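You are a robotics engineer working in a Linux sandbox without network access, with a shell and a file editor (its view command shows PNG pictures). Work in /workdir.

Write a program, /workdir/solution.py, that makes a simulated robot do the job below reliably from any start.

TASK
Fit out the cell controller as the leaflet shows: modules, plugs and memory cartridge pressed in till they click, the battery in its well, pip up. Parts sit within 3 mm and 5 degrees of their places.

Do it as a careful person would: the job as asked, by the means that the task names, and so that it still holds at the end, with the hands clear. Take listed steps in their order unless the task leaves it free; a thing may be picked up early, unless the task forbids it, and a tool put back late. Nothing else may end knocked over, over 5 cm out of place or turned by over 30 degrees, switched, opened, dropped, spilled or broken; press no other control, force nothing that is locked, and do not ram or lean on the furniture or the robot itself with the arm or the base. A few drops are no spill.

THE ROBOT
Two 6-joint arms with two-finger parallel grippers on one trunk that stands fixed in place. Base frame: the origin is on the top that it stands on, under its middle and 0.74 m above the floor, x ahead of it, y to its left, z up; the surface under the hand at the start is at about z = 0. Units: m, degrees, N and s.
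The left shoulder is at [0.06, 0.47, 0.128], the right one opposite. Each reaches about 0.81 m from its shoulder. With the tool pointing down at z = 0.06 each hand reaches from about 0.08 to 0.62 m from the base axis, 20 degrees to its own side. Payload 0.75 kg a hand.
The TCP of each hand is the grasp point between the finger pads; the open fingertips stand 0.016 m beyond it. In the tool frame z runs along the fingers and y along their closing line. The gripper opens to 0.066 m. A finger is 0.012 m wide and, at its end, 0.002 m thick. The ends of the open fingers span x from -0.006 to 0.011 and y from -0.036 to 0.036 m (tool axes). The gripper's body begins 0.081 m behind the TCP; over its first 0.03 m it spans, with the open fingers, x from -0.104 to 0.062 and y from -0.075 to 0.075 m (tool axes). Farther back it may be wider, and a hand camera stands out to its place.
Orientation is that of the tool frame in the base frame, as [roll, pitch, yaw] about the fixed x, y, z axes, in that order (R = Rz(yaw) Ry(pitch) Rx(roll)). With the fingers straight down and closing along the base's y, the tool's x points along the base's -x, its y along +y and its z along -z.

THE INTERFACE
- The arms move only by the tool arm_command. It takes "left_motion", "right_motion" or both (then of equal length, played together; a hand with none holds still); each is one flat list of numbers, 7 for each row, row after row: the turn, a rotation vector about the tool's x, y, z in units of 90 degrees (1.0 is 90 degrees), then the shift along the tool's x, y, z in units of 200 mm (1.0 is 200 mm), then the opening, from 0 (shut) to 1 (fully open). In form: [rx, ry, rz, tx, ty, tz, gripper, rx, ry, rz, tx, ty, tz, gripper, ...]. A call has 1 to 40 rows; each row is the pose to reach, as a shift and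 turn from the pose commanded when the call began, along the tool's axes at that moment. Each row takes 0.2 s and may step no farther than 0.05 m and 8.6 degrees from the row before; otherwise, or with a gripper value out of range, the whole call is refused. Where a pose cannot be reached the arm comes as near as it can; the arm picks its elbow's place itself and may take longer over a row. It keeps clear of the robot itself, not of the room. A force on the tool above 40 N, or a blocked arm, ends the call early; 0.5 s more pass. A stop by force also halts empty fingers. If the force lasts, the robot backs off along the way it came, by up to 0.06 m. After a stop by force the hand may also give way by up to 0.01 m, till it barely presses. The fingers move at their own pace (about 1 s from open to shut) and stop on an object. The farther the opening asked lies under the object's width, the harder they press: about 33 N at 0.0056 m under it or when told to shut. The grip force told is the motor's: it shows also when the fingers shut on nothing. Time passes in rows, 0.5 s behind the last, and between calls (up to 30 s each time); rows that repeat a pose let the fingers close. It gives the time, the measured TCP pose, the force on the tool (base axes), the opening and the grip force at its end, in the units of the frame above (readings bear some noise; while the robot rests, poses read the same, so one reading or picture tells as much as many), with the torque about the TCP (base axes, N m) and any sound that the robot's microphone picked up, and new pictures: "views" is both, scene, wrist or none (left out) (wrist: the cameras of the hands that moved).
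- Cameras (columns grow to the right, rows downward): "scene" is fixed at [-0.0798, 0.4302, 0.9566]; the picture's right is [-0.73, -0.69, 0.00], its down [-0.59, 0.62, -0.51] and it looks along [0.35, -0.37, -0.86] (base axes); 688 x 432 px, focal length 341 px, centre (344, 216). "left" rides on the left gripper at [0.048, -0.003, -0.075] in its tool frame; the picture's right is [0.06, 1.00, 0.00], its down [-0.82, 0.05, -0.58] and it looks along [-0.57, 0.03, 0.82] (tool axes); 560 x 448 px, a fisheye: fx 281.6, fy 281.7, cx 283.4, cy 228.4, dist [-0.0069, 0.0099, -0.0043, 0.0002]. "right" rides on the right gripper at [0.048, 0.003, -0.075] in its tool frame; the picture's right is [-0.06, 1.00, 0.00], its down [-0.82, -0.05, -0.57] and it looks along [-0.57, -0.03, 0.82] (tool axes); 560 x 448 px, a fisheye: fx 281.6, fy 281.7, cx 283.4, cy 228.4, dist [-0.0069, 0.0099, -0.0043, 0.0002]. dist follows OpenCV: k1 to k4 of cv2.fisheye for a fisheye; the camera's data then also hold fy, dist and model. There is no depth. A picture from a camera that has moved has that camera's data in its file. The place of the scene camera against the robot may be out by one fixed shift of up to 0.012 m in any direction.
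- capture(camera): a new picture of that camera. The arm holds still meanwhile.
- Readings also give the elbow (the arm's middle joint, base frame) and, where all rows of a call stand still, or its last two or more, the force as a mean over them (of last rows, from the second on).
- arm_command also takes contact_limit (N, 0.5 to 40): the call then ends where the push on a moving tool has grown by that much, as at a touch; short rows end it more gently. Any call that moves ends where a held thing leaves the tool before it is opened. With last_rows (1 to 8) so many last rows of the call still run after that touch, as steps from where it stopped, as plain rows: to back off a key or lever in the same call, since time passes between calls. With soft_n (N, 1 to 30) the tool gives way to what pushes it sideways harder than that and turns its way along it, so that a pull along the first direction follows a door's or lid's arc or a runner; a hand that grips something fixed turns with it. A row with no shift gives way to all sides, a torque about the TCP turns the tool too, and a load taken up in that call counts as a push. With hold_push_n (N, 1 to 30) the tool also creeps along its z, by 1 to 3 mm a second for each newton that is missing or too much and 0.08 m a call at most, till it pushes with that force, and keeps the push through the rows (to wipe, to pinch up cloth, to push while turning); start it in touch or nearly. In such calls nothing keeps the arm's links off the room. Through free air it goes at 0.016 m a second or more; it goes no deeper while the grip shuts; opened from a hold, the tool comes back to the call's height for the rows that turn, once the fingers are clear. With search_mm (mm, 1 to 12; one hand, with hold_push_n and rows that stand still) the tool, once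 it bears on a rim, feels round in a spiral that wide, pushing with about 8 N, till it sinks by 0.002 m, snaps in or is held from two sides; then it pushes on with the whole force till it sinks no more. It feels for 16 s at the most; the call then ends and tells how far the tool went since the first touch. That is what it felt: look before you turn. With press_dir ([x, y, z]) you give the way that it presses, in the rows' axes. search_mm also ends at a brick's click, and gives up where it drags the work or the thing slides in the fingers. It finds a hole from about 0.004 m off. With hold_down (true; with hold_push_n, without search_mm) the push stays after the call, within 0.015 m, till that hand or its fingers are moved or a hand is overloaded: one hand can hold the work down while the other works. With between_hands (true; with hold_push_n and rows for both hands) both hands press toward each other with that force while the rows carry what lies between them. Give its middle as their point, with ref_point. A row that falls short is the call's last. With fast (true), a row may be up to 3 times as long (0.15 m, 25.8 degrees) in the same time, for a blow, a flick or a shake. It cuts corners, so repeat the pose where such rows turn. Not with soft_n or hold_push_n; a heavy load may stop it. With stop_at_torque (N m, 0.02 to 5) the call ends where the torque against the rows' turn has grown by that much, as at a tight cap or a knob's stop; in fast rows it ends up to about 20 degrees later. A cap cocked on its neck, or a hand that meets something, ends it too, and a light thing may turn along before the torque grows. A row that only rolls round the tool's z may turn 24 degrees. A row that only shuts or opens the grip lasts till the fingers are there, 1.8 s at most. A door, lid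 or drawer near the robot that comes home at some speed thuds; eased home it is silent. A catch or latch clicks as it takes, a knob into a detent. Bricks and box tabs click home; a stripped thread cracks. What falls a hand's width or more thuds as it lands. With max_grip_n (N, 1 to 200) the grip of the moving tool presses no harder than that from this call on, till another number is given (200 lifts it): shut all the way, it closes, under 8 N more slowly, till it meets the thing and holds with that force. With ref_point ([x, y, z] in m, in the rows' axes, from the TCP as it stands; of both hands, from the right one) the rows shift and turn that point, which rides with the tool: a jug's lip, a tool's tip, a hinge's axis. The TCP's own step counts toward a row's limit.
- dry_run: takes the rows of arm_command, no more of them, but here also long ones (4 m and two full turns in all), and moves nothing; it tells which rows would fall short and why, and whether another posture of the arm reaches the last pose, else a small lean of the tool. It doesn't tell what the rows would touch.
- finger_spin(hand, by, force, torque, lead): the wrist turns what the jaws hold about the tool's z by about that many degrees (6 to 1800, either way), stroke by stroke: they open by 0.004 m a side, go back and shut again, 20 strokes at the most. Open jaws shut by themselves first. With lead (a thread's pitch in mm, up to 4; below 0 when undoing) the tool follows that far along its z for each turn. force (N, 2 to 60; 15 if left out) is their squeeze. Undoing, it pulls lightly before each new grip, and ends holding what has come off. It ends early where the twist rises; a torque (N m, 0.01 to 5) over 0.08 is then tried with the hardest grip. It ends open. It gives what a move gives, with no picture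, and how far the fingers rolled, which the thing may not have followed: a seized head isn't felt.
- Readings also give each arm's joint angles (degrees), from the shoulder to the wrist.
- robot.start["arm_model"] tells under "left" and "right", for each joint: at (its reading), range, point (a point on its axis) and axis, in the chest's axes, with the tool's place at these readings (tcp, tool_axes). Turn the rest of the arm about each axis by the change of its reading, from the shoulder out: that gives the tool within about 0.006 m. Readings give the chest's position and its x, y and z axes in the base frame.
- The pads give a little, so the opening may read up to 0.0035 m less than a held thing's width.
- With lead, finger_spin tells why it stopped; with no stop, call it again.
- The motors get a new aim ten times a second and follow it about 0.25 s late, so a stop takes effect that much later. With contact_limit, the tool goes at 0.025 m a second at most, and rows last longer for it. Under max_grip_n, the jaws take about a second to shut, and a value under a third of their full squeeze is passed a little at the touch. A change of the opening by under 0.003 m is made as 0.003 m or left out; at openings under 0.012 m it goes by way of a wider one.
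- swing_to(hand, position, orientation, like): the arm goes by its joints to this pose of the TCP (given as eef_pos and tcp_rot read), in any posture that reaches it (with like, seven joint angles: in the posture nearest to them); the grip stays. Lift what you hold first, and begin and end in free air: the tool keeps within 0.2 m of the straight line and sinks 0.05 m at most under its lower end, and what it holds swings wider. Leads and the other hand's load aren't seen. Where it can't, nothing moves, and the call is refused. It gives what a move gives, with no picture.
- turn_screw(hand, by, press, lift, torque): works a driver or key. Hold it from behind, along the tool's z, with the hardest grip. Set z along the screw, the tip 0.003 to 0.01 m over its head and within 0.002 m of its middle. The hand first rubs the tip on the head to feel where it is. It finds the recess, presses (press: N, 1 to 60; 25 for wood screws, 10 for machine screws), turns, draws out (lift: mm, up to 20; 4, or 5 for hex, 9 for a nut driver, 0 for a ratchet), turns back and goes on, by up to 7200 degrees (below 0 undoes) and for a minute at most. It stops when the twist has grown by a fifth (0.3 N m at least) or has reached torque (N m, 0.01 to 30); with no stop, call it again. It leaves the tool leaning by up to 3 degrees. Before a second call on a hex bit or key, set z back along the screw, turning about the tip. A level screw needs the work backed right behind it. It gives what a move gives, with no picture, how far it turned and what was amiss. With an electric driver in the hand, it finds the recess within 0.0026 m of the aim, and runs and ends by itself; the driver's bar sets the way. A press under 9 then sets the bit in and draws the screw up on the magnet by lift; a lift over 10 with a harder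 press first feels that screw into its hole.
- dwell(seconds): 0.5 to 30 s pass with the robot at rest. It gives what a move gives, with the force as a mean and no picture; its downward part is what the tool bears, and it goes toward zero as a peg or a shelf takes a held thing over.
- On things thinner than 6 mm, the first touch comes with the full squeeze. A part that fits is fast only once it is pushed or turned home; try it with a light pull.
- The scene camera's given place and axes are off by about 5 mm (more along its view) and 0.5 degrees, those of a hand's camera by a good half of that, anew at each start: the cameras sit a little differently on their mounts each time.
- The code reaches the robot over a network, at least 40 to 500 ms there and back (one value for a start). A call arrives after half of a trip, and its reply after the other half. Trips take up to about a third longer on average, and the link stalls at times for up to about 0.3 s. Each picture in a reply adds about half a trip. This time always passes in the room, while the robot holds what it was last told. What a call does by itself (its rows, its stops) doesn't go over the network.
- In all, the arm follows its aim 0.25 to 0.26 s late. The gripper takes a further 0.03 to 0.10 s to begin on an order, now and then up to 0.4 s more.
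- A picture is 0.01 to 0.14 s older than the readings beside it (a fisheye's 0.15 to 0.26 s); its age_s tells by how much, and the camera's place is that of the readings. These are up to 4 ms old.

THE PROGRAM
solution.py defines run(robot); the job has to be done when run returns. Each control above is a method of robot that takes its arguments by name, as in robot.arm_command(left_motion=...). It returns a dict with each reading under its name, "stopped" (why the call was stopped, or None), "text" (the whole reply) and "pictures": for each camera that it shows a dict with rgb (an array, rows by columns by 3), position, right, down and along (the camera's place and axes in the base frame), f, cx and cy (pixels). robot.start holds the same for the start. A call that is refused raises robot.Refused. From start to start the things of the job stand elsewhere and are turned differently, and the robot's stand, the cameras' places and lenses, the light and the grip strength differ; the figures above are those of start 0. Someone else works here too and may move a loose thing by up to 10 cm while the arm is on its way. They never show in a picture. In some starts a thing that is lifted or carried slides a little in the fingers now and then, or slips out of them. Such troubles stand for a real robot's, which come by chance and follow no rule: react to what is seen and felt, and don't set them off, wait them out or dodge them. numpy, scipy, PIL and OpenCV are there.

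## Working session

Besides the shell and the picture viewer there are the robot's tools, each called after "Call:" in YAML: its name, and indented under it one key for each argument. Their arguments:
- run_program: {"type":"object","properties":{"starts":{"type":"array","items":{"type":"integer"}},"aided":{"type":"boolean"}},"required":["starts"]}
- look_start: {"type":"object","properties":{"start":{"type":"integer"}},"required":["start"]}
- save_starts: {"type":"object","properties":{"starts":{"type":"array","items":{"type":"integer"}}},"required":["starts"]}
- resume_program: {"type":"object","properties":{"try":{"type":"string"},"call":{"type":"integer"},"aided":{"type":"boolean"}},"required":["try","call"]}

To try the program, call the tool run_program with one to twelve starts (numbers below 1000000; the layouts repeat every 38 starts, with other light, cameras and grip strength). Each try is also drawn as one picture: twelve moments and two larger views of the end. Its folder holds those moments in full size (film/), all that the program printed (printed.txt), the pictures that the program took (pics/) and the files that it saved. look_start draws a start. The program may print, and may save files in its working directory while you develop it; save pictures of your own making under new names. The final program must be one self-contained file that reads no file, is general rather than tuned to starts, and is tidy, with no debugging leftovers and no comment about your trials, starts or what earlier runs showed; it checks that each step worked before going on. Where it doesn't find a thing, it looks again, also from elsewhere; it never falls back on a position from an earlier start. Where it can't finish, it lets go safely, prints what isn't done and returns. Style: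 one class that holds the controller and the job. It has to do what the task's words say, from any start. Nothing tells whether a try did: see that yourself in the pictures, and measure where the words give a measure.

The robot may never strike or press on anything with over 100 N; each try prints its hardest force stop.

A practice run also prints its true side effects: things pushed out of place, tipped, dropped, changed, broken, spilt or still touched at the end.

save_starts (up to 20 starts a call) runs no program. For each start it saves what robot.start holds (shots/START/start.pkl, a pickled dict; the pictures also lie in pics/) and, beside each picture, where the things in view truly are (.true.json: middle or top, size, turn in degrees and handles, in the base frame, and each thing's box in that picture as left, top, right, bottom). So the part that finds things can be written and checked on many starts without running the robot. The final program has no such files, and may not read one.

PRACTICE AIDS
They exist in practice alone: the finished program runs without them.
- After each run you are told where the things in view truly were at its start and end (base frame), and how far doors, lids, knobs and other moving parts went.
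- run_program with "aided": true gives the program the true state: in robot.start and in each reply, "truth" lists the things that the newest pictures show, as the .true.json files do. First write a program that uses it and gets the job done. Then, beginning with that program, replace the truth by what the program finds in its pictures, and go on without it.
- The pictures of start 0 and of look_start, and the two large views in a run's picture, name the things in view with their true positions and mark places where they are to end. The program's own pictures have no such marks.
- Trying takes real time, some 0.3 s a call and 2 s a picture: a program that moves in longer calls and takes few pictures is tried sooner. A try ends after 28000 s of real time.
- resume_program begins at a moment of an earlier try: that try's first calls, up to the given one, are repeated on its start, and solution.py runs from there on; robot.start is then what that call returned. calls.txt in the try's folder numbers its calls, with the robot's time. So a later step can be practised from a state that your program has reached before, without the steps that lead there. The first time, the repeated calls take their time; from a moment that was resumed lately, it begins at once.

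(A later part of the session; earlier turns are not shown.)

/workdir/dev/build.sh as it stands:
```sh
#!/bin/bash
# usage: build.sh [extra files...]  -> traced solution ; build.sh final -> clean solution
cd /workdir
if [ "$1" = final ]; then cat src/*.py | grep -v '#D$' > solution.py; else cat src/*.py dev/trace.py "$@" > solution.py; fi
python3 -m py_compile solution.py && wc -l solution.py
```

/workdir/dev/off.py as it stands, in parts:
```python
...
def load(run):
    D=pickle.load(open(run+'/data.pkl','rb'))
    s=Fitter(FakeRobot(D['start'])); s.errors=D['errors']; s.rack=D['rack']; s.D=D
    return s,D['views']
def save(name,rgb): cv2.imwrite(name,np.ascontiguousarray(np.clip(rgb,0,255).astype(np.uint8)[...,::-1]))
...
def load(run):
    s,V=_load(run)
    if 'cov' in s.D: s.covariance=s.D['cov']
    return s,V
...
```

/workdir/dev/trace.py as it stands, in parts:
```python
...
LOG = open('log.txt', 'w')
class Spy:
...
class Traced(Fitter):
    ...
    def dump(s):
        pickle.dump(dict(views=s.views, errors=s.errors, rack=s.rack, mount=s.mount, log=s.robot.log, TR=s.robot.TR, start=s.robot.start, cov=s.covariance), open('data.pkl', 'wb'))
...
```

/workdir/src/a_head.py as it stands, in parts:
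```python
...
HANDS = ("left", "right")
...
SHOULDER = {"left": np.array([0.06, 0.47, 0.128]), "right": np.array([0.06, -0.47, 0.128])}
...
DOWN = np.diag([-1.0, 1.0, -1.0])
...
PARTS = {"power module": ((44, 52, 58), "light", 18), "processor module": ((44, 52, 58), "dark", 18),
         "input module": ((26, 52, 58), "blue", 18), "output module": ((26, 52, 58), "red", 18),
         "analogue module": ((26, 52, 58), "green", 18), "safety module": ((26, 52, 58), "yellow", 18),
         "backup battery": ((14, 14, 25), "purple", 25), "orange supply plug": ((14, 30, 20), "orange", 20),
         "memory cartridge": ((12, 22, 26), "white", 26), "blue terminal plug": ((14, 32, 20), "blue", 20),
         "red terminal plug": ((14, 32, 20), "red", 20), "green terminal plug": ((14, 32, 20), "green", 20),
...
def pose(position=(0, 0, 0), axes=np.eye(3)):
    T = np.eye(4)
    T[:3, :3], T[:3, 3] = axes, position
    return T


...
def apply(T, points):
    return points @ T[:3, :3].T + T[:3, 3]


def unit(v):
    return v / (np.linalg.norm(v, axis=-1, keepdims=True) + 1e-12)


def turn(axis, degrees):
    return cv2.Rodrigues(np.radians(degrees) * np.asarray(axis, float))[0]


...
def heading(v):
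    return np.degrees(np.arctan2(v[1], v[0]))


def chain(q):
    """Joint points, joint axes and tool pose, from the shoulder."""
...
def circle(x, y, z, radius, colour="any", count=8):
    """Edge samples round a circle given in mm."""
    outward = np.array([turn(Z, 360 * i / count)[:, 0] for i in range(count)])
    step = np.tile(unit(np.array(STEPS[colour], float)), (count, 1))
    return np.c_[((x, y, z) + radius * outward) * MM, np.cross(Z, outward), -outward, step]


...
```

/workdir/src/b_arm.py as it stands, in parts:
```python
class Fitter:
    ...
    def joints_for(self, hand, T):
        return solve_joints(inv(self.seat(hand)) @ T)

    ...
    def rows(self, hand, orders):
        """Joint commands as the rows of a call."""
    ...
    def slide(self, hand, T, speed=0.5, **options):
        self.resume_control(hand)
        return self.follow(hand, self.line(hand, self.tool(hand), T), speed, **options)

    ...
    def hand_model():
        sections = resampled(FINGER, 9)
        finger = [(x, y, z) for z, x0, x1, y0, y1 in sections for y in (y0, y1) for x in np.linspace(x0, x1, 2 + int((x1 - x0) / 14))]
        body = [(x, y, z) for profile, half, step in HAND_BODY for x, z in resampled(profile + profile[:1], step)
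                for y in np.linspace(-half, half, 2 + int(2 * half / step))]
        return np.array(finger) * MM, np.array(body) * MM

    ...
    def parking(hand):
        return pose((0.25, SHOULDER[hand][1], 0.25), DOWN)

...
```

Call:
run_program:
  starts: [1,8]
  aided: true

```text
start 1: the program ran to its end; ended at 141 s after 524 calls; force stops 0; side effects: none; picture: runs/016_start1/film.png
truly, at the start (base frame, m): backup battery middle [0.118, 0.17, 0.013], turned -84.0 degrees; power module middle [0.35, 0.156, 0.022], turned -74.0 degrees; processor module middle [0.43, 0.332, 0.022], turned -140.0 degrees; input module middle [0.284, 0.252, 0.013], turned 108.0 degrees; output module middle [0.287, -0.261, 0.013], turned 150.0 degrees; analogue module middle [0.407, -0.375, 0.013], turned 20.0 degrees; safety module middle [0.401, -0.189, 0.013], turned 74.0 degrees; blue terminal plug middle [0.393, -0.273, 0.007], turned 173.0 degrees; red terminal plug middle [0.253, 0.133, 0.007], turned 151.0 degrees; green terminal plug middle [0.124, -0.351, 0.007], turned -166.0 degrees; yellow terminal plug middle [0.329, -0.464, 0.007], turned -9.0 degrees; orange supply plug middle [0.358, 0.282, 0.007], turned 57.0 degrees; memory cartridge middle [0.183, 0.244, 0.006], turned 109.0 degrees; leaflet middle [0.569, -0.033, 0.133], turned -92.0 degrees
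truly, at the end (base frame, m): backup battery middle [0.118, 0.17, 0.013], turned -84.0 degrees; power module middle [0.35, 0.156, 0.022], turned -74.0 degrees; processor module middle [0.43, 0.332, 0.022], turned -140.0 degrees; input module middle [0.284, 0.252, 0.013], turned 108.0 degrees; output module middle [0.287, -0.261, 0.013], turned 150.0 degrees; analogue module middle [0.407, -0.375, 0.013], turned 20.0 degrees; safety module middle [0.401, -0.189, 0.013], turned 74.0 degrees; blue terminal plug middle [0.393, -0.273, 0.007], turned 173.0 degrees; red terminal plug middle [0.253, 0.133, 0.007], turned 151.0 degrees; green terminal plug middle [0.124, -0.351, 0.007], turned -166.0 degrees; yellow terminal plug middle [0.329, -0.464, 0.007], turned -9.0 degrees; orange supply plug middle [0.358, 0.282, 0.007], turned 57.0 degrees; memory cartridge middle [0.183, 0.244, 0.006], turned 109.0 degrees
229 520

start 8: the program ran to its end; ended at 133 s after 524 calls; force stops 0; side effects: none; picture: runs/016_start8/film.png
truly, at the start (base frame, m): backup battery middle [0.14, 0.181, 0.013], turned -172.0 degrees; power module middle [0.45, 0.458, 0.022], turned 26.0 degrees; processor module middle [0.375, 0.213, 0.022], turned -156.0 degrees; input module middle [0.41, 0.326, 0.013], turned 154.0 degrees; output module middle [0.11, -0.052, 0.013], turned -80.0 degrees; analogue module middle [0.211, -0.298, 0.013], turned -45.0 degrees; safety module middle [0.325, -0.248, 0.013], turned 163.0 degrees; blue terminal plug middle [0.328, 0.061, 0.007], turned 58.0 degrees; red terminal plug middle [0.379, -0.133, 0.007], turned -82.0 degrees; green terminal plug middle [0.377, -0.335, 0.007], turned -18.0 degrees; yellow terminal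 plug middle [0.297, -0.413, 0.007], turned 12.0 degrees; orange supply plug middle [0.081, 0.217, 0.007], turned -152.0 degrees; memory cartridge middle [0.167, 0.266, 0.006], turned 102.0 degrees; leaflet middle [0.556, 0.035, 0.133], turned -97.0 degrees
truly, at the end (base frame, m): backup battery middle [0.14, 0.181, 0.013], turned -172.0 degrees; power module middle [0.45, 0.458, 0.022], turned 26.0 degrees; processor module middle [0.375, 0.213, 0.022], turned -156.0 degrees; input module middle [0.41, 0.326, 0.013], turned 154.0 degrees; output module middle [0.11, -0.052, 0.013], turned -80.0 degrees; analogue module middle [0.211, -0.298, 0.013], turned -45.0 degrees; safety module middle [0.325, -0.248, 0.013], turned 163.0 degrees; blue terminal plug middle [0.328, 0.061, 0.007], turned 58.0 degrees; red terminal plug middle [0.379, -0.133, 0.007], turned -82.0 degrees; green terminal plug middle [0.377, -0.335, 0.007], turned -18.0 degrees; yellow terminal plug middle [0.297, -0.413, 0.007], turned 12.0 degrees; orange supply plug middle [0.081, 0.217, 0.007], turned -152.0 degrees; memory cartridge middle [0.167, 0.266, 0.006], turned 102.0 degrees
271 520
```

```bash
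cd /workdir && cat > dev/t4.py <<'E'
exec(open('dev/off.py').read())
import re, collections
G=[];B=[];C=collections.Counter()
for r in ('016_start1','016_start8'):
    for h,path,text in pickle.load(open('runs/'+r+'/dry.pkl','rb')):
        if text.startswith('REF'): C['ref']+=1; continue
        m=re.search(r'\(row (\d+): ([^;]*);',text)
        if not m: G+=[(h,q) for q in path[10::3]]; C['ok']+=1; continue
        k=int(m.group(1))-1; C[m.group(2),k<11]+=1
        if k>=11 and 'body' in m.group(2):
            B.append((h,path[k],path[k-1])); G+=[(h,q) for q in path[10:k][::-3]]
print(C,len(G),len(B))
pickle.dump((G,B),open('tmp/dry.pkl','wb'))
def segd(a,b,c,d):
    P=np.linspace(a,b,40); Q=np.linspace(c,d,40); D=np.linalg.norm(P[:,None]-Q,axis=2); i=np.unravel_index(D.argmin(),D.shape); return D.min(),i
for h,q,q0 in B[:70]:
    pts,ax,T=chain(q); p=T[:3,3]; w=pts[4]; b=p+SHOULDER[h]
    d1=segd(w,p,np.array([0,0,-.128]),np.zeros(3)); d2=segd(w,p,np.zeros(3),pts[2]); d3=segd(w+SHOULDER[h],b,np.zeros(3),Z)
    print(h[0],np.round(q),np.round(b,3),'base %.3f %d %d  upper %.3f %d %d pole %.3f %d %d'%(d1[0],*d1[1],d2[0],*d2[1],d3[0],*d3[1]))
E
python3 dev/t4.py
```

```text
Counter({'ok': 540, ("the arm would meet the robot's body", False): 441, ("the arm would meet the robot's body", True): 59}) 8619 441
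l [-34. -11. 145.  -6.  62. -90.] [0.18  0.364 0.034] base 0.160 39 10  upper 0.180 30 0 pole 0.406 39 1
l [-17. -59. 163.  35.  63. -13.] [0.201 0.532 0.096] base 0.114 18 39  upper 0.114 18 0 pole 0.467 0 10
l [-94.  35.  72.  19. 107.   4.] [0.096 0.068 0.097] base 0.404 39 30  upper 0.286 18 39 pole 0.043 5 9
l [ 12.  -4. 136.  16.  89.  -0.] [0.183 0.551 0.087] base 0.147 39 27  upper 0.153 39 0 pole 0.581 39 3
l [ 76. -44. 151.   2.  67. 112.] [0.088 0.607 0.097] base 0.136 30 39  upper 0.136 30 0 pole 0.593 0 12
l [ 87. -42. 151. -17.  77. 112.] [0.123 0.58  0.104] base 0.125 33 39  upper 0.125 33 0 pole 0.592 39 4
l [-83.  21.  94. -23.  79. -48.] [0.029 0.074 0.08 ] base 0.397 39 24  upper 0.300 0 39 pole 0.080 39 3
l [-85.  -5. 159.  79.  49. 124.] [0.225 0.286 0.034] base 0.169 0 39  upper 0.160 0 7 pole 0.315 0 6
l [-115.  -31.  155.  -16.   47.  134.] [-0.052  0.326  0.055] base 0.163 18 39  upper 0.163 18 0 pole 0.330 39 2
l [-100.   13.  108.    4.   60. -104.] [0.002 0.094 0.053] base 0.380 39 16  upper 0.298 0 35 pole 0.093 0 10
l [-89.  29.  82.  -3.  70. 136.] [ 0.059 -0.009  0.061] base 0.478 25 39  upper 0.300 0 39 pole 0.061 36 3
l [143. -15. 136.   0.  84. -62.] [-0.063  0.56   0.097] base 0.152 39 30  upper 0.155 39 0 pole 0.564 39 4
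l [ -90.  -30.  151.   -0.   59. -109.] [0.06  0.311 0.065] base 0.159 39 20  upper 0.159 27 0 pole 0.316 1 10
l [ 46. -38. 148.  -7.  77.   5.] [0.162 0.538 0.103] base 0.123 39 31  upper 0.125 36 0 pole 0.562 39 4
l [  5. -23. 155. -31.  54.  97.] [0.221 0.399 0.045] base 0.163 18 39  upper 0.163 18 0 pole 0.456 39 2
l [141. -38. 152.  16.  44.  97.] [-0.127  0.574  0.098] base 0.183 17 39  upper 0.183 17 0 pole 0.557 0 11
l [-35. -13. 154. -28.  63.  89.] [0.108 0.334 0.033] base 0.144 39 10  upper 0.154 24 0 pole 0.351 39 1
l [-119.  -14.  162.   90.   49.  103.] [0.088 0.209 0.068] base 0.154 0 39  upper 0.148 0 6 pole 0.227 39 3
l [-142.  -31.  150.    1.   61.  116.] [-0.063  0.373  0.069] base 0.156 39 21  upper 0.157 28 0 pole 0.378 38 3
l [-53.  -0. 146. -26.  76.  11.] [0.06  0.328 0.042] base 0.142 39 13  upper 0.163 33 0 pole 0.332 29 3
l [152.   5. 154. -53.  68. 128.] [0.027 0.656 0.032] base 0.171 20 26  upper 0.174 13 3 pole 0.571 0 6
l [  75.  -42.  158.    2.   48. -124.] [0.097 0.63  0.064] base 0.142 19 39  upper 0.142 19 0 pole 0.585 0 10
l [-50. -31. 146.  -0.  73.  63.] [0.151 0.359 0.092] base 0.143 39 28  upper 0.147 36 0 pole 0.379 0 11
l [138.  -3. 138.  -6.  90. -87.] [-0.013  0.565  0.077] base 0.120 39 24  upper 0.130 39 0 pole 0.565 39 3
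l [-94.  26.  85.  19.  65.  40.] [ 0.087 -0.015  0.072] base 0.477 17 39  upper 0.300 0 39 pole 0.031 0 10
l [-84. -26. 158.  39.  36. 136.] [0.155 0.278 0.046] base 0.166 8 39  upper 0.162 0 7 pole 0.318 39 2
l [ -9. -22. 146.  11.  77. 137.] [0.187 0.489 0.077] base 0.129 39 24  upper 0.138 37 0 pole 0.506 0 10
l [-103.   22.   88.  -20.   96. -110.] [-0.087  0.127  0.116] base 0.373 39 35  upper 0.298 6 39 pole 0.049 0 11
l [ -0.  -8. 146.  26.  73. -92.] [0.19  0.553 0.051] base 0.154 39 15  upper 0.168 31 0 pole 0.546 0 8
l [ -23.   -6.  141.   22.   82. -119.] [0.208 0.488 0.07 ] base 0.149 39 21  upper 0.160 39 0 pole 0.470 0 9
l [ 53. -12. 151. -35.  59. 113.] [0.23  0.535 0.037] base 0.179 27 27  upper 0.180 20 0 pole 0.583 39 1
l [103.  -9. 140.   1.  75. -85.] [0.023 0.617 0.059] base 0.152 39 18  upper 0.167 39 0 pole 0.618 39 2
l [-101.   -6.  136.  -10.   85.  130.] [0.    0.334 0.078] base 0.148 39 24  upper 0.156 39 0 pole 0.218 0 9
l [-92.  12. 100.  -3.  90.  32.] [0.039 0.147 0.108] base 0.324 39 33  upper 0.300 0 39 pole 0.086 0 11
l [ 68. -49. 163.   2.  43.  25.] [0.118 0.624 0.063] base 0.126 15 39  upper 0.126 15 0 pole 0.558 0 10
l [-86.  41.  76. -63.  63.  -1.] [-0.063 -0.093  0.069] base 0.512 0 39  upper 0.300 0 39 pole 0.067 18 5
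l [-140.  -35.  147.    0.   68. -166.] [-0.058  0.371  0.097] base 0.154 33 39  upper 0.154 33 0 pole 0.375 38 4
l [-96.   9.  94.  -9.  86.   1.] [-0.006  0.11   0.151] base 0.367 39 39  upper 0.300 0 39 pole 0.078 0 13
l [ -0.  -1. 136.  23.  91.   9.] [0.194 0.547 0.09 ] base 0.154 39 28  upper 0.159 39 0 pole 0.569 11 7
l [-101.  -12.  141.   13.   80.   61.] [0.076 0.327 0.074] base 0.144 39 22  upper 0.154 39 0 pole 0.245 0 10
l [ 71. -41. 159. -14.  59.  30.] [0.14  0.574 0.058] base 0.123 23 39  upper 0.123 23 0 pole 0.586 0 10
l [-126.  -33.  145.    3.   76.   71.] [-0.012  0.352  0.101] base 0.138 39 31  upper 0.140 37 0 pole 0.339 0 12
l [-111.  -31.  153.  -41.   90.   79.] [-0.087  0.451  0.127] base 0.136 28 39  upper 0.136 27 1 pole 0.329 0 10
l [ -52.  -43.  150.    2.   79. -118.] [0.132 0.392 0.102] base 0.106 39 31  upper 0.108 36 0 pole 0.396 0 12
l [-82.  28.  91. -14.  95.  64.] [0.058 0.119 0.061] base 0.351 39 19  upper 0.299 5 39 pole 0.112 16 6
l [-150.  -20.  142.   15.   83. -119.] [-0.028  0.361  0.097] base 0.140 39 30  upper 0.143 39 0 pole 0.362 39 4
l [-102.    9.  126.   60.   27.  -35.] [0.054 0.049 0.047] base 0.328 0 39  upper 0.273 0 23 pole 0.073 39 2
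l [134. -24. 142.  11.  77. -42.] [-0.07   0.548  0.097] base 0.151 39 30  upper 0.154 39 0 pole 0.552 39 4
l [-88. -58. 160.  36.  87. -86.] [0.179 0.426 0.117] base 0.105 25 39  upper 0.105 25 0 pole 0.404 0 11
l [147.   1. 130.  -0.  77. 141.] [-0.108  0.578  0.055] base 0.200 39 17  upper 0.213 39 0 pole 0.588 39 2
l [-75.  12. 146.  55.  64. 133.] [0.246 0.347 0.011] base 0.212 22 19  upper 0.211 4 10 pole 0.274 0 5
l [-68. -27. 149.  -3.  66. -43.] [0.104 0.331 0.066] base 0.146 39 20  upper 0.153 31 0 pole 0.333 0 10
l [-86. -46. 156. -24.  75. -99.] [-0.012  0.368  0.096] base 0.116 28 39  upper 0.116 28 0 pole 0.366 21 7
l [ 38. -33. 160. -53.  65. -75.] [0.248 0.435 0.091] base 0.146 14 39  upper 0.146 13 1 pole 0.501 39 4
l [ 23.  -2. 147.  28.  82.  67.] [0.111 0.593 0.063] base 0.133 39 19  upper 0.147 35 0 pole 0.603 33 3
l [-95.  42.  73.  42.  75. -86.] [ 0.149 -0.043  0.037] base 0.514 15 39  upper 0.300 0 39 pole 0.049 0 7
l [ -21.   -6.  143.  -16.   73. -103.] [0.17  0.372 0.045] base 0.147 39 14  upper 0.168 36 0 pole 0.409 39 2
l [-127.  -25.  150.   -9.   61. -108.] [-0.058  0.362  0.058] base 0.160 39 18  upper 0.164 27 0 pole 0.335 0 10
l [-88.  41.  57.   5.  95. 129.] [ 0.092 -0.024  0.082] base 0.495 39 25  upper 0.299 5 39 pole 0.094 30 5
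l [ 21. -16. 156. -35.  80. -88.] [0.166 0.39  0.074] base 0.127 29 33  upper 0.128 26 0 pole 0.424 39 3
l [ 24. -25. 152.  25.  63.  -1.] [0.161 0.598 0.062] base 0.161 25 39  upper 0.161 25 0 pole 0.580 0 10
l [105. -26. 153.  -7.  51. -84.] [0.036 0.64  0.046] base 0.167 21 39  upper 0.167 21 0 pole 0.627 0 10
l [-131.  -27.  152.   -6.   49.   26.] [-0.071  0.346  0.05 ] base 0.172 20 39  upper 0.172 20 0 pole 0.352 3 9
l [-75.  41.  80. -51.  76.  11.] [ 0.036 -0.03   0.034] base 0.493 17 33  upper 0.300 0 39 pole 0.048 39 1
l [-96. -64. 160.  31.  72.  78.] [0.148 0.362 0.114] base 0.114 23 39  upper 0.114 23 0 pole 0.391 39 4
l [-95.  14.  97.  14.  61. -13.] [0.065 0.03  0.103] base 0.430 20 39  upper 0.300 0 39 pole 0.065 13 9
l [ -15.  -40.  154.    0.   66. -165.] [0.182 0.437 0.075] base 0.126 39 23  upper 0.126 29 0 pole 0.473 3 10
l [-87.  25.  86. -13.  60. -12.] [ 0.049 -0.028  0.078] base 0.479 11 39  upper 0.300 0 39 pole 0.057 39 3
l [125. -18. 145.   5.  70. 112.] [-0.038  0.582  0.062] base 0.149 39 19  upper 0.162 34 0 pole 0.584 39 2
l [157. -54. 155. -17.  78.  41.] [-0.002  0.559  0.104] base 0.103 31 39  upper 0.103 31 0 pole 0.504 0 11
```

```bash
cd /workdir && cat > dev/t5.py <<'E'
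exec(open('dev/off.py').read())
from scipy.optimize import least_squares
G,B=pickle.load(open('tmp/dry.pkl','rb'))
def prep(L):
    Ts=[];up=[];pole=[];fa=[]
    for x in L:
        h,q=x[:2]; pts,ax,T=chain(q); Rz=pose(axes=turn(Z,-q[0]))
        Ts.append(Rz@T); up.append(Rz[:3,:3]@pts[2]); pole.append(Rz[:3,:3]@(-SHOULDER[h])); fa.append(Rz[:3,:3]@pts[4])
    return np.array(Ts),np.array(up),np.array(pole),np.array(fa)
near=lambda x: np.linalg.norm(chain(x[1])[2][:2,3])<0.31 and (chain(x[1])[2][0,3]+.06>-0.06)
Bn=[(b[0],(b[1]+b[2])/2) for b in B if near(b)]; Gn=[g for g in G if near(g)][::2]
print(len(Bn),len(Gn))
PB,PG=prep(Bn),prep(Gn)
NH,NB=5,3
def g(p,P,full=False):
    H=p[:4*NH].reshape(NH,4); S=p[4*NH:4*NH+3*NB].reshape(NB,3); ru,lu=p[-2:]
    c=np.einsum('nij,kj->nki',P[0][:,:3,:3],H[:,:3])+P[0][:,None,:3,3]
    C=np.c_[S[:,0],0*S[:,0],S[:,1]]
    d=np.linalg.norm(c[:,:,None]-C,axis=3)-H[:,3,None]-S[:,2]
    u=unit(P[1])[:,None]; t=np.clip((c*u).sum(2),0,lu)
    du=np.linalg.norm(c-t[...,None]*u,axis=2)-H[:,3]-ru
    d=np.concatenate([d,du[...,None]],2).reshape(len(c),-1)
    return d if full else d.min(1)
best=None
rng=np.random.default_rng(0)
for t in range(6):
    p0=np.r_[np.array([(0,0,-.01,.03),(0,.04,-.1,.05),(0,-.04,-.1,.05),(-.07,0,-.11,.04),(0,0,-.2,.05)]).ravel(),np.array([(0,-.11,.1),(0,-.05,.08),(0,0,.07)]).ravel(),.05,.2]
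    pp=p0.copy(); p0=p0+rng.normal(size=len(p0))*0.015*(t>0)
    f=lambda p: np.r_[g(p,PB),np.minimum(g(p,PG),0),0.02*(p-pp)]*1000
    r=least_squares(f,p0,loss='soft_l1',f_scale=2,max_nfev=60)
    e=g(r.x,PB)*1000; print(t,r.cost,np.percentile(e,[1,5,25,50,75,95,99]),(g(r.x,PG)<-0.003).mean())
    if best is None or r.cost<best.cost: best=r
p=best.x*1000; print(p[:4*NH].reshape(NH,4),p[4*NH:-2].reshape(NB,3),p[-2:])
print(np.bincount(g(best.x,PB,True).argmin(1),minlength=NH*(NB+1)).reshape(NH,-1))
E
time python3 dev/t5.py
```

```text
314 2959
0 3414.975601629826 [-15.791  -9.722  -3.483   1.538   6.2    14.913  23.752] 0.013518080432578574
1 3104.9088632253633 [-14.979  -9.829  -3.346   1.287   5.776  13.393  21.042] 0.012504224400135181
2 3418.9342067483685 [-16.971 -10.348  -3.295   1.465   5.804  14.67   26.484] 0.015207840486650895
3 3352.5284847367284 [-17.488 -11.166  -3.114   1.61    5.658  14.096  23.55 ] 0.013180128421764109
4 3226.5669964622425 [-15.607  -9.972  -2.998   1.314   5.796  12.502  24.721] 0.012504224400135181
5 3411.4402719645777 [-15.884  -9.848  -3.488   1.67    6.233  14.862  23.698] 0.014193984454207503
[[   6.933  -26.983    1.167   19.755]
 [   0.909   31.048  -16.804   31.531]
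 [   2.594  -40.629  -45.693   36.859]
 [ -91.503    2.669 -133.154   29.597]
 [  -5.086    7.88  -125.198   79.573]] [[ 25.701 -88.478  85.236]
 [ 20.218 -75.116  70.584]
 [ 16.961 -22.933  35.26 ]] [ 36.938 186.28 ]
[[ 56   0   0   0]
 [113   0   0   0]
 [ 77   0   0   0]
 [ 27   0   0   7]
 [ 27   0   0   7]]
real	0m41.306s
user	0m59.734s
sys	0m3.900s
```

```bash
cd /workdir && ls shots | wc -l && cat > dev/t6.py <<'E'
exec(open('dev/off.py').read())
import os
for n in range(38):
    f='shots/%d/pics'%n
    T={}
    for j in glob.glob('shots/%d/**/*.true.json'%n,recursive=True):
        d=json.load(open(j)); d=d if isinstance(d,list) else d.get('things',d)
        for t in d: T[t['name']]=t
    out=[]
    for k,t in T.items():
        if k not in PARTS: continue
        c=np.array(t.get('centre') or t.get('middle'))
        r=[np.hypot(*(c-SHOULDER[h])[:2]) for h in HANDS]
        if min(r)<0.2 or np.hypot(*c[:2])<0.13 or min(r)>0.55: out.append('%s (%.3f %.3f) r=%.3f/%.2f p=%.3f'%(k,*c[:2],min(r),max(r),np.hypot(*c[:2])))
    print(n,len(T),'; '.join(out))
E
python3 dev/t6.py
```

```text
40
0 14 input module (0.076 0.302) r=0.169/0.77 p=0.311; analogue module (0.196 -0.329) r=0.196/0.81 p=0.383
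1 14 green terminal plug (0.124 -0.351) r=0.135/0.82 p=0.372
2 14 power module (0.174 0.329) r=0.181/0.81 p=0.372; analogue module (0.230 -0.472) r=0.170/0.96 p=0.525; red terminal plug (0.413 -0.027) r=0.566/0.61 p=0.414
3 14 processor module (0.093 -0.086) r=0.385/0.56 p=0.127; output module (0.142 -0.341) r=0.153/0.82 p=0.369; orange supply plug (0.386 0.021) r=0.555/0.59 p=0.387
4 14 processor module (0.100 0.333) r=0.143/0.80 p=0.348; analogue module (0.434 0.050) r=0.562/0.64 p=0.437
5 14 backup battery (0.088 0.287) r=0.185/0.76 p=0.300; red terminal plug (0.201 -0.334) r=0.196/0.82 p=0.390
6 14 power module (0.221 0.402) r=0.175/0.89 p=0.459; processor module (0.071 0.286) r=0.184/0.76 p=0.295; output module (0.120 -0.280) r=0.199/0.75 p=0.305; analogue module (0.001 -0.128) r=0.347/0.60 p=0.128; orange supply plug (0.142 0.340) r=0.154/0.81 p=0.368
7 14 input module (0.255 0.469) r=0.195/0.96 p=0.534; safety module (0.119 -0.299) r=0.181/0.77 p=0.322
8 14 output module (0.110 -0.052) r=0.421/0.52 p=0.122
9 14 processor module (0.147 0.314) r=0.179/0.79 p=0.347; blue terminal plug (0.214 -0.351) r=0.195/0.84 p=0.411; orange supply plug (0.453 0.025) r=0.594/0.63 p=0.454; memory cartridge (0.401 -0.001) r=0.580/0.58 p=0.401
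10 14 power module (0.242 0.514) r=0.187/1.00 p=0.568; input module (0.161 0.308) r=0.191/0.78 p=0.348; analogue module (0.213 -0.397) r=0.170/0.88 p=0.451
11 14 processor module (0.409 -0.002) r=0.584/0.59 p=0.409
12 14 blue terminal plug (0.117 0.013) r=0.461/0.49 p=0.118; red terminal plug (0.022 -0.340) r=0.135/0.81 p=0.341
13 14 power module (0.073 0.278) r=0.192/0.75 p=0.287; green terminal plug (0.239 -0.384) r=0.199/0.87 p=0.452; yellow terminal plug (0.378 0.015) r=0.555/0.58 p=0.378
14 14 backup battery (0.077 0.278) r=0.193/0.75 p=0.288; analogue module (0.391 -0.014) r=0.563/0.59 p=0.391
15 14 blue terminal plug (0.172 -0.380) r=0.144/0.86 p=0.417
16 14 backup battery (0.091 0.058) r=0.413/0.53 p=0.108; red terminal plug (0.171 -0.393) r=0.135/0.87 p=0.429; orange supply plug (0.390 0.019) r=0.559/0.59 p=0.390; memory cartridge (0.100 0.282) r=0.192/0.75 p=0.299
17 13 backup battery (0.160 0.340) r=0.164/0.82 p=0.376
18 14 output module (0.059 -0.276) r=0.194/0.75 p=0.282; memory cartridge (0.150 0.350) r=0.150/0.82 p=0.381
19 14 output module (0.100 -0.068) r=0.404/0.54 p=0.121
20 14 processor module (0.430 -0.026) r=0.578/0.62 p=0.431; blue terminal plug (0.164 -0.323) r=0.180/0.80 p=0.362
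21 14 backup battery (0.079 0.045) r=0.425/0.52 p=0.091; processor module (0.072 0.326) r=0.144/0.80 p=0.334; safety module (0.366 0.006) r=0.556/0.57 p=0.366; yellow terminal plug (0.154 -0.301) r=0.193/0.78 p=0.338; memory cartridge (0.156 0.351) r=0.153/0.83 p=0.384
22 14 memory cartridge (0.080 -0.060) r=0.410/0.53 p=0.100
23 14 safety module (0.408 0.020) r=0.569/0.60 p=0.408; red terminal plug (0.181 -0.350) r=0.170/0.83 p=0.394
24 14 power module (0.212 0.548) r=0.171/1.03 p=0.588; input module (0.143 0.336) r=0.158/0.81 p=0.365; analogue module (0.020 -0.108) r=0.364/0.58 p=0.110
25 13 output module (0.205 -0.358) r=0.183/0.84 p=0.413
26 14 input module (0.200 0.359) r=0.179/0.84 p=0.411; safety module (0.132 -0.324) r=0.163/0.80 p=0.350
27 14 input module (0.456 0.062) r=0.569/0.66 p=0.460; safety module (0.457 -0.065) r=0.567/0.67 p=0.462
28 14 analogue module (0.144 -0.326) r=0.167/0.80 p=0.356; blue terminal plug (0.025 -0.114) r=0.358/0.59 p=0.117
29 14 analogue module (0.250 -0.417) r=0.197/0.91 p=0.486; safety module (0.428 -0.046) r=0.561/0.63 p=0.430
30 14 backup battery (0.399 -0.014) r=0.568/0.59 p=0.399; processor module (0.213 0.443) r=0.155/0.93 p=0.492; input module (0.123 0.010) r=0.464/0.48 p=0.123; output module (0.443 0.069) r=0.555/0.66 p=0.448; red terminal plug (0.178 -0.352) r=0.167/0.83 p=0.394
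31 14 power module (0.426 -0.017) r=0.582/0.61 p=0.426; processor module (0.066 0.104) r=0.366/0.57 p=0.123
32 14 output module (0.033 -0.111) r=0.360/0.58 p=0.116; analogue module (0.211 -0.395) r=0.169/0.88 p=0.448; red terminal plug (0.082 -0.002) r=0.469/0.47 p=0.082
33 14 input module (0.048 0.281) r=0.189/0.75 p=0.285; yellow terminal plug (0.219 -0.480) r=0.159/0.96 p=0.528; orange supply plug (0.105 -0.005) r=0.467/0.48 p=0.105
34 14 power module (0.211 0.380) r=0.176/0.86 p=0.435; yellow terminal plug (0.447 0.040) r=0.579/0.64 p=0.449
35 14 processor module (-0.015 0.122) r=0.356/0.60 p=0.123; input module (0.066 0.283) r=0.187/0.75 p=0.291; green terminal plug (0.204 -0.367) r=0.177/0.85 p=0.420
36 14 output module (0.207 -0.523) r=0.156/1.00 p=0.562; yellow terminal plug (0.374 -0.014) r=0.554/0.58 p=0.374
37 14 red terminal plug (0.426 -0.057) r=0.552/0.64 p=0.430; yellow terminal plug (0.580 -0.268) r=0.558/0.90 p=0.639
```

```bash
cd /workdir && cat > dev/t7run.py <<'E'

def run(robot):
    s = Traced(Spy(robot)); out = []
    for h in HANDS: s.slide(h, s.parking(h), 1.0)
    h = 'right'
    for az, z, op, lean, side in [(60, .02, .35, 0, 0), (60, .02, 1, 0, 0), (60, .02, 0, 0, 0), (20, .02, .35, 0, 0), (100, .02, .35, 0, 0), (60, .04, .35, 0, 0), (60, .06, .35, 0, 0), (60, .09, .35, 0, 0), (60, .13, .35, 0, 0), (60, .005, .35, 0, 0),
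                            (60, .02, .35, 20, 0), (60, .02, .35, 35, 0), (60, .02, .35, 55, 0), (60, .02, .35, -20, 0), (60, .02, .35, 0, 20), (60, .02, .35, 0, 35), (60, .02, .35, 20, 30), (60, .02, 1, 35, 0), (60, .04, 1, 35, 0)]:
        row = []
        for yaw in (-150, -90, -45, 0, 45, 90, 150):
            s.opening[h] = float(op)
            R = turn(Z, az) @ turn(X, side) @ turn(Y, lean) @ turn(Z, yaw) @ DOWN
            rs = np.linspace(0.26, 0.10, 33)
            qs = [s.joints_for(h, pose(SHOULDER[h] * (1, 1, 0) + r * turn(Z, az)[:, 0] + z * Z, R)) for r in rs]
            path = list(np.linspace(s.command[h], qs[0], 8)[1:]) + qs
            try: text = s.robot.r.dry_run(**s.rows(h, path))['text']
            except robot.Refused as e: text = 'REFUSED ' + str(e)
            m = re.search(r'\(row (\d+): ([^;]*);', text)
            k = int(m.group(1)) - 8 if m else -1
            row.append('%3.0f%s(%3.0f)' % (rs[max(k, 0)] * 1000, 'b' if 'body' in m.group(2) else '?', qs[k][2]) if m else text[:9])
            out.append((h, np.array(path), text, op))
        print(az, z, op, lean, side, *row, file=LOG, flush=True)
    pickle.dump(out, open('dry.pkl', 'wb'))
E
dev/build.sh dev/t7run.py
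```

```text
1563 solution.py
```

Call:
run_program:
  starts: [1]
  aided: true

```text
start 1: the program ran to its end; ended at 43 s after 137 calls; force stops 0; side effects: none; picture: runs/017_start1/film.png
truly, at the start (base frame, m): backup battery middle [0.118, 0.17, 0.013], turned -84.0 degrees; power module middle [0.35, 0.156, 0.022], turned -74.0 degrees; processor module middle [0.43, 0.332, 0.022], turned -140.0 degrees; input module middle [0.284, 0.252, 0.013], turned 108.0 degrees; output module middle [0.287, -0.261, 0.013], turned 150.0 degrees; analogue module middle [0.407, -0.375, 0.013], turned 20.0 degrees; safety module middle [0.401, -0.189, 0.013], turned 74.0 degrees; blue terminal plug middle [0.393, -0.273, 0.007], turned 173.0 degrees; red terminal plug middle [0.253, 0.133, 0.007], turned 151.0 degrees; green terminal plug middle [0.124, -0.351, 0.007], turned -166.0 degrees; yellow terminal plug middle [0.329, -0.464, 0.007], turned -9.0 degrees; orange supply plug middle [0.358, 0.282, 0.007], turned 57.0 degrees; memory cartridge middle [0.183, 0.244, 0.006], turned 109.0 degrees; leaflet middle [0.569, -0.033, 0.133], turned -92.0 degrees
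truly, at the end (base frame, m): backup battery middle [0.118, 0.17, 0.013], turned -84.0 degrees; power module middle [0.35, 0.156, 0.022], turned -74.0 degrees; processor module middle [0.43, 0.332, 0.022], turned -140.0 degrees; input module middle [0.284, 0.252, 0.013], turned 108.0 degrees; output module middle [0.287, -0.261, 0.013], turned 150.0 degrees; analogue module middle [0.407, -0.375, 0.013], turned 20.0 degrees; safety module middle [0.401, -0.189, 0.013], turned 74.0 degrees; blue terminal plug middle [0.393, -0.273, 0.007], turned 173.0 degrees; red terminal plug middle [0.253, 0.133, 0.007], turned 151.0 degrees; green terminal plug middle [0.124, -0.351, 0.007], turned -166.0 degrees; yellow terminal plug middle [0.329, -0.464, 0.007], turned -9.0 degrees; orange supply plug middle [0.358, 0.282, 0.007], turned 57.0 degrees; memory cartridge middle [0.183, 0.244, 0.006], turned 109.0 degrees
```

```bash
cd /workdir && cat runs/017_start1/log.txt
```

```text
60 0.02 0.35 0 0 145b(158) 170b(154) 170b(154) 135b(160) 155b(157) 170b(154) 160b(156)
60 0.02 1 0 0 145b(158) 170b(154) 170b(154) 135b(160) 155b(157) 170b(154) 160b(156)
60 0.02 0 0 0 145b(158) 170b(154) 170b(154) 135b(160) 155b(157) 170b(154) 160b(156)
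20 0.02 0.35 0 0 160b(156) 170b(154) 165b(155) 135b(160) 170b(154) 170b(154) 150b(158)
100 0.02 0.35 0 0 155b(157) 170b(154) 160b(156) 130b(161) 170b(154) 170b(154) 145b(158)
60 0.04 0.35 0 0 145b(156) 165b(153) 165b(153) 130b(158) 155b(154) 165b(153) 155b(154)
60 0.06 0.35 0 0 135b(155) 160b(151) 155b(152) 120b(157) 140b(154) 160b(151) 145b(154)
60 0.09 0.35 0 0 120b(152) 145b(149) 140b(150) 115b(153) 130b(151) 145b(149) 130b(151)
60 0.13 0.35 0 0 every row every row every row every row every row every row every row
60 0.005 0.35 0 0 150b(159) 185b(153) 170b(155) 165b(156) 155b(158) 185b(153) 160b(157)
60 0.02 0.35 20 0 125b(151) 150b(146) 150b(146) 115b(153) 135b(149) 150b(146) 140b(148)
60 0.02 0.35 35 0 115b(145) 140b(140) 140b(140) 115b(145) 130b(142) 145b(139) 130b(142)
60 0.02 0.35 55 0 110b(138) 140b(131) 140b(131) 110b(138) 130b(133) 140b(131) 130b(133)
60 0.02 0.35 -20 0 235b(156) 210b(160) 195b(163) 195b(163) 185b(164) 210b(160) 225b(158)
60 0.02 0.35 0 20 150b(156) 180b(151) 165b(154) 125b(160) 165b(154) 180b(151) 260?(164)
60 0.02 0.35 0 35 170b(150) 175b(149) 165b(151) 160b(152) 170b(150) 175b(149) 150b(153)
60 0.02 0.35 20 30 135b(147) 150b(144) 145b(145) 110b(151) 145b(145) 150b(144) 130b(147)
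60 0.02 1 35 0 115b(145) 140b(140) 140b(140) 115b(145) 130b(142) 145b(139) 130b(142)
60 0.04 1 35 0 120b(143) 145b(138) 145b(138) 125b(142) 135b(140) 145b(138) 135b(140)
```

```bash
cd /workdir && cat > dev/t8.py <<'E'
exec(open('dev/off.py').read())
import re
from scipy.optimize import least_squares
G,B=pickle.load(open('tmp/dry.pkl','rb'))
for h,path,text,op in pickle.load(open('runs/017_start1/dry.pkl','rb')):
    m=re.search(r'\(row (\d+): ([^;]*);',text)
    if m and 'body' in m.group(2) and int(m.group(1))>8:
        k=int(m.group(1))-1
        if chain(path[k])[2][2,3]+.128>0.01: B.append((h,path[k],path[k-1]))
fp,bp=Fitter.hand_model(); one=fp+0.033*Y; H=np.vstack([one,one*(1,-1,1),bp]); print(len(H))
near=lambda x: np.linalg.norm(chain(x[1])[2][:2,3])<0.31 and (chain(x[1])[2][0,3]+.06>-0.03)
Bn=[(b[0],(b[1]+b[2])/2) for b in B if near(b)]; Gn=[g for g in G if near(g)][::4]
def prep(L):
    C=[];U=[]
    for h,q in L:
        pts,ax,T=chain(q); c=np.vstack([apply(T,H),np.linspace(pts[4],pts[2],10)[:3]]); C.append(c+(0,0,.128)); u=unit(pts[2]); U.append(np.linalg.norm(c-np.outer(np.clip(c@u,0,.26),u),axis=1).min())
    return np.array(C),np.array(U)
PB,PG=prep(Bn),prep(Gn)
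for P in (PB,):
    C,U=P; r=np.hypot(C[...,0],C[...,1]); z=C[...,2]
import matplotlib; 
E
sed -i '$d' dev/t8.py; cat >> dev/t8.py <<'E'
zs=np.array([0,.02,.04,.06,.08,.1,.13,.16,.2,.25])
def g(p,P,full=False):
    C,U=P; r=np.hypot(C[...,0]-p[-2],C[...,1]); d=r-np.interp(C[...,2],zs,p[:len(zs)])
    if full: return d,U-p[-1]
    return np.minimum(d.min(1),U-p[-1])
p0=np.r_[.13,.13,.125,.11,.1,.09,.08,.08,.05,.0,0,.06]
r=least_squares(lambda p:np.r_[g(p,PB),np.minimum(g(p,PG),0),0.03*(p-p0)]*1000,p0,loss='soft_l1',f_scale=2,max_nfev=30)
e=g(r.x,PB)*1000; print(r.x*1000,np.percentile(e,[1,5,25,50,75,95,99]),(g(r.x,PG)<-0.003).mean())
d,u=g(r.x,PB,True); k=d.argmin(1)
for i in np.argsort(e)[list(range(10))+list(range(-25,0))]:
    c=PB[0][i,k[i]]; print('%.0f'%e[i],Bn[i][0][0],np.round(Bn[i][1]),np.round(H[min(k[i],len(H)-1)]*1000),'az %.0f z %.0f u %.0f'%(heading(c),c[2]*1000,u[i]*1000))
im=np.zeros((600,600,3),np.uint8)
for i in range(len(e)):
    c=PB[0][i,k[i]]
    if c[2]<0.05: cv2.circle(im,(int(300+c[0]*1800),int(300-c[1]*1800)),2,(255,255,0) if Bn[i][0]=='left' else (255,0,0),-1)
cv2.circle(im,(300,300),int(.125*1800),(99,99,99))
save('tmp/m.png',im)
E
time python3 dev/t8.py
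```

```text
708
[  31.086  110.158  111.889  109.799  111.751   75.419   29.85    22.545 -166.349    2.965   -1.558   40.35 ] [-18.346 -13.091  -4.745   0.541   4.554  11.081  18.518] 0.00792507204610951
-28 l [-22. -48. 152.   0.  77. 112.] [ -3. -36.  16.] az -13 z 85 u 3
-22 l [-71. -27. 162. -10.  30. 153.] [-86. -23. -82.] az -98 z 77 u 32
-21 l [ -52.  -43.  150.    2.   79. -118.] [-3. 36. 16.] az -56 z 89 u 11
-20 r [103. -40. 166. -26.  32.  78.] [ 28. -66. -73.] az 75 z 79 u 33
-18 r [ 60.  16. 137.   0.  82. 150.] [ -3. -36.  16.] az 79 z 27 u 74
-18 r [ 32. -22. 160.  22.  54. -43.] [ 52.  -9. -73.] az 36 z 86 u 32
-17 l [ 54. -25. 158.  20.  43. 126.] [-86. -23. -82.] az 49 z 89 u 21
-17 r [ 60. -22. 156.   0.  46. -45.] [ 29.  66. -59.] az 76 z 79 u 53
-17 r [ 60. -22. 156.   0.  46. -45.] [ 29.  66. -59.] az 76 z 79 u 53
-17 r [ 60. -22. 156.   0.  46. -45.] [ 29.  66. -59.] az 76 z 79 u 53
10 l [ 12.  -4. 135.  16.  89.  -0.] [  7. -36.  16.] az 24 z 73 u 91
10 l [-86. -46. 155. -24.  75. -99.] [-3. 36. 16.] az -142 z 87 u 12
10 r [ 93.  -3. 134.  -2.  89. -85.] [-3. 33. 16.] az 92 z 88 u 71
10 l [-130.  -13.  138.   11.   84.   51.] [ -3. -36.  16.] az -122 z 85 u 68
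11 r [-61. -29. 158.  56.  65.  72.] [-102.  -23. -106.] az -56 z 96 u 43
12 l [ 97.  -1. 142. -26.  88. 102.] [  7. -33.  16.] az 48 z 87 u 51
12 l [ 46. -38. 147.  -7.  78.   5.] [ 7. 36. 16.] az 50 z 84 u 54
12 r [-88. -33. 147.  -7.  75.  35.] [  7. -33.  16.] az -112 z 84 u 62
12 l [114. -41. 149.  -1.  74. -25.] [ 7. 36. 16.] az 127 z 87 u 52
13 l [ 78. -46. 153. -21.  71. -88.] [-3. 36. 16.] az 37 z 85 u 15
14 l [ 41. -38. 148. -16.  72. -32.] [ 7. 36. 16.] az 25 z 85 u 39
14 l [ 159.   -7.  141.  -19.   92. -106.] [ -3. -33.  16.] az 130 z 58 u 52
15 r [-118.   -0.  147.   50.   62.  116.] [-102.   23. -106.] az -115 z 82 u 59
15 l [  -2.  -18.  159.   52.   70. -107.] [ 62.   9. -88.] az 22 z 91 u 39
15 l [ 133.  -13.  154.  -67.   44. -121.] [-113.  -23. -122.] az 114 z 94 u 65
15 r [-102.  -31.  144.  -13.   75.  115.] [  7. -36.  16.] az -115 z 87 u 53
15 r [ 47. -47. 160. -35.  76.  91.] [  7. -33.  16.] az -24 z 82 u 15
16 r [  97.  -30.  158.  -33.   31. -110.] [-86.  23. -82.] az 99 z 86 u 52
17 l [  53.  -16.  154.  -63.   45. -104.] [-113.  -23. -122.] az 53 z 86 u 60
18 r [-137.  -14.  152.   54.   50.  110.] [-97.  23. -98.] az -132 z 82 u 50
19 r [  36.  -16.  153.   -8.   24. -162.] [-91.  23. -90.] az 31 z 81 u 60
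19 r [ -33.  -15.  153.  -56.   48. -116.] [-91. -23. -90.] az -44 z 80 u 50
22 l [142. -33. 146.  -9.  75.  44.] [  7. -33.  16.] az 116 z 89 u 58
22 l [ 85. -51. 156.  29.  81. -82.] [ -40.   38. -112.] az 85 z 301 u 22
36 r [155. -12. 146. -29.  87. -75.] [-3. 33. 16.] az 98 z 98 u 40
real	0m12.971s
user	0m13.820s
sys	0m0.888s
```

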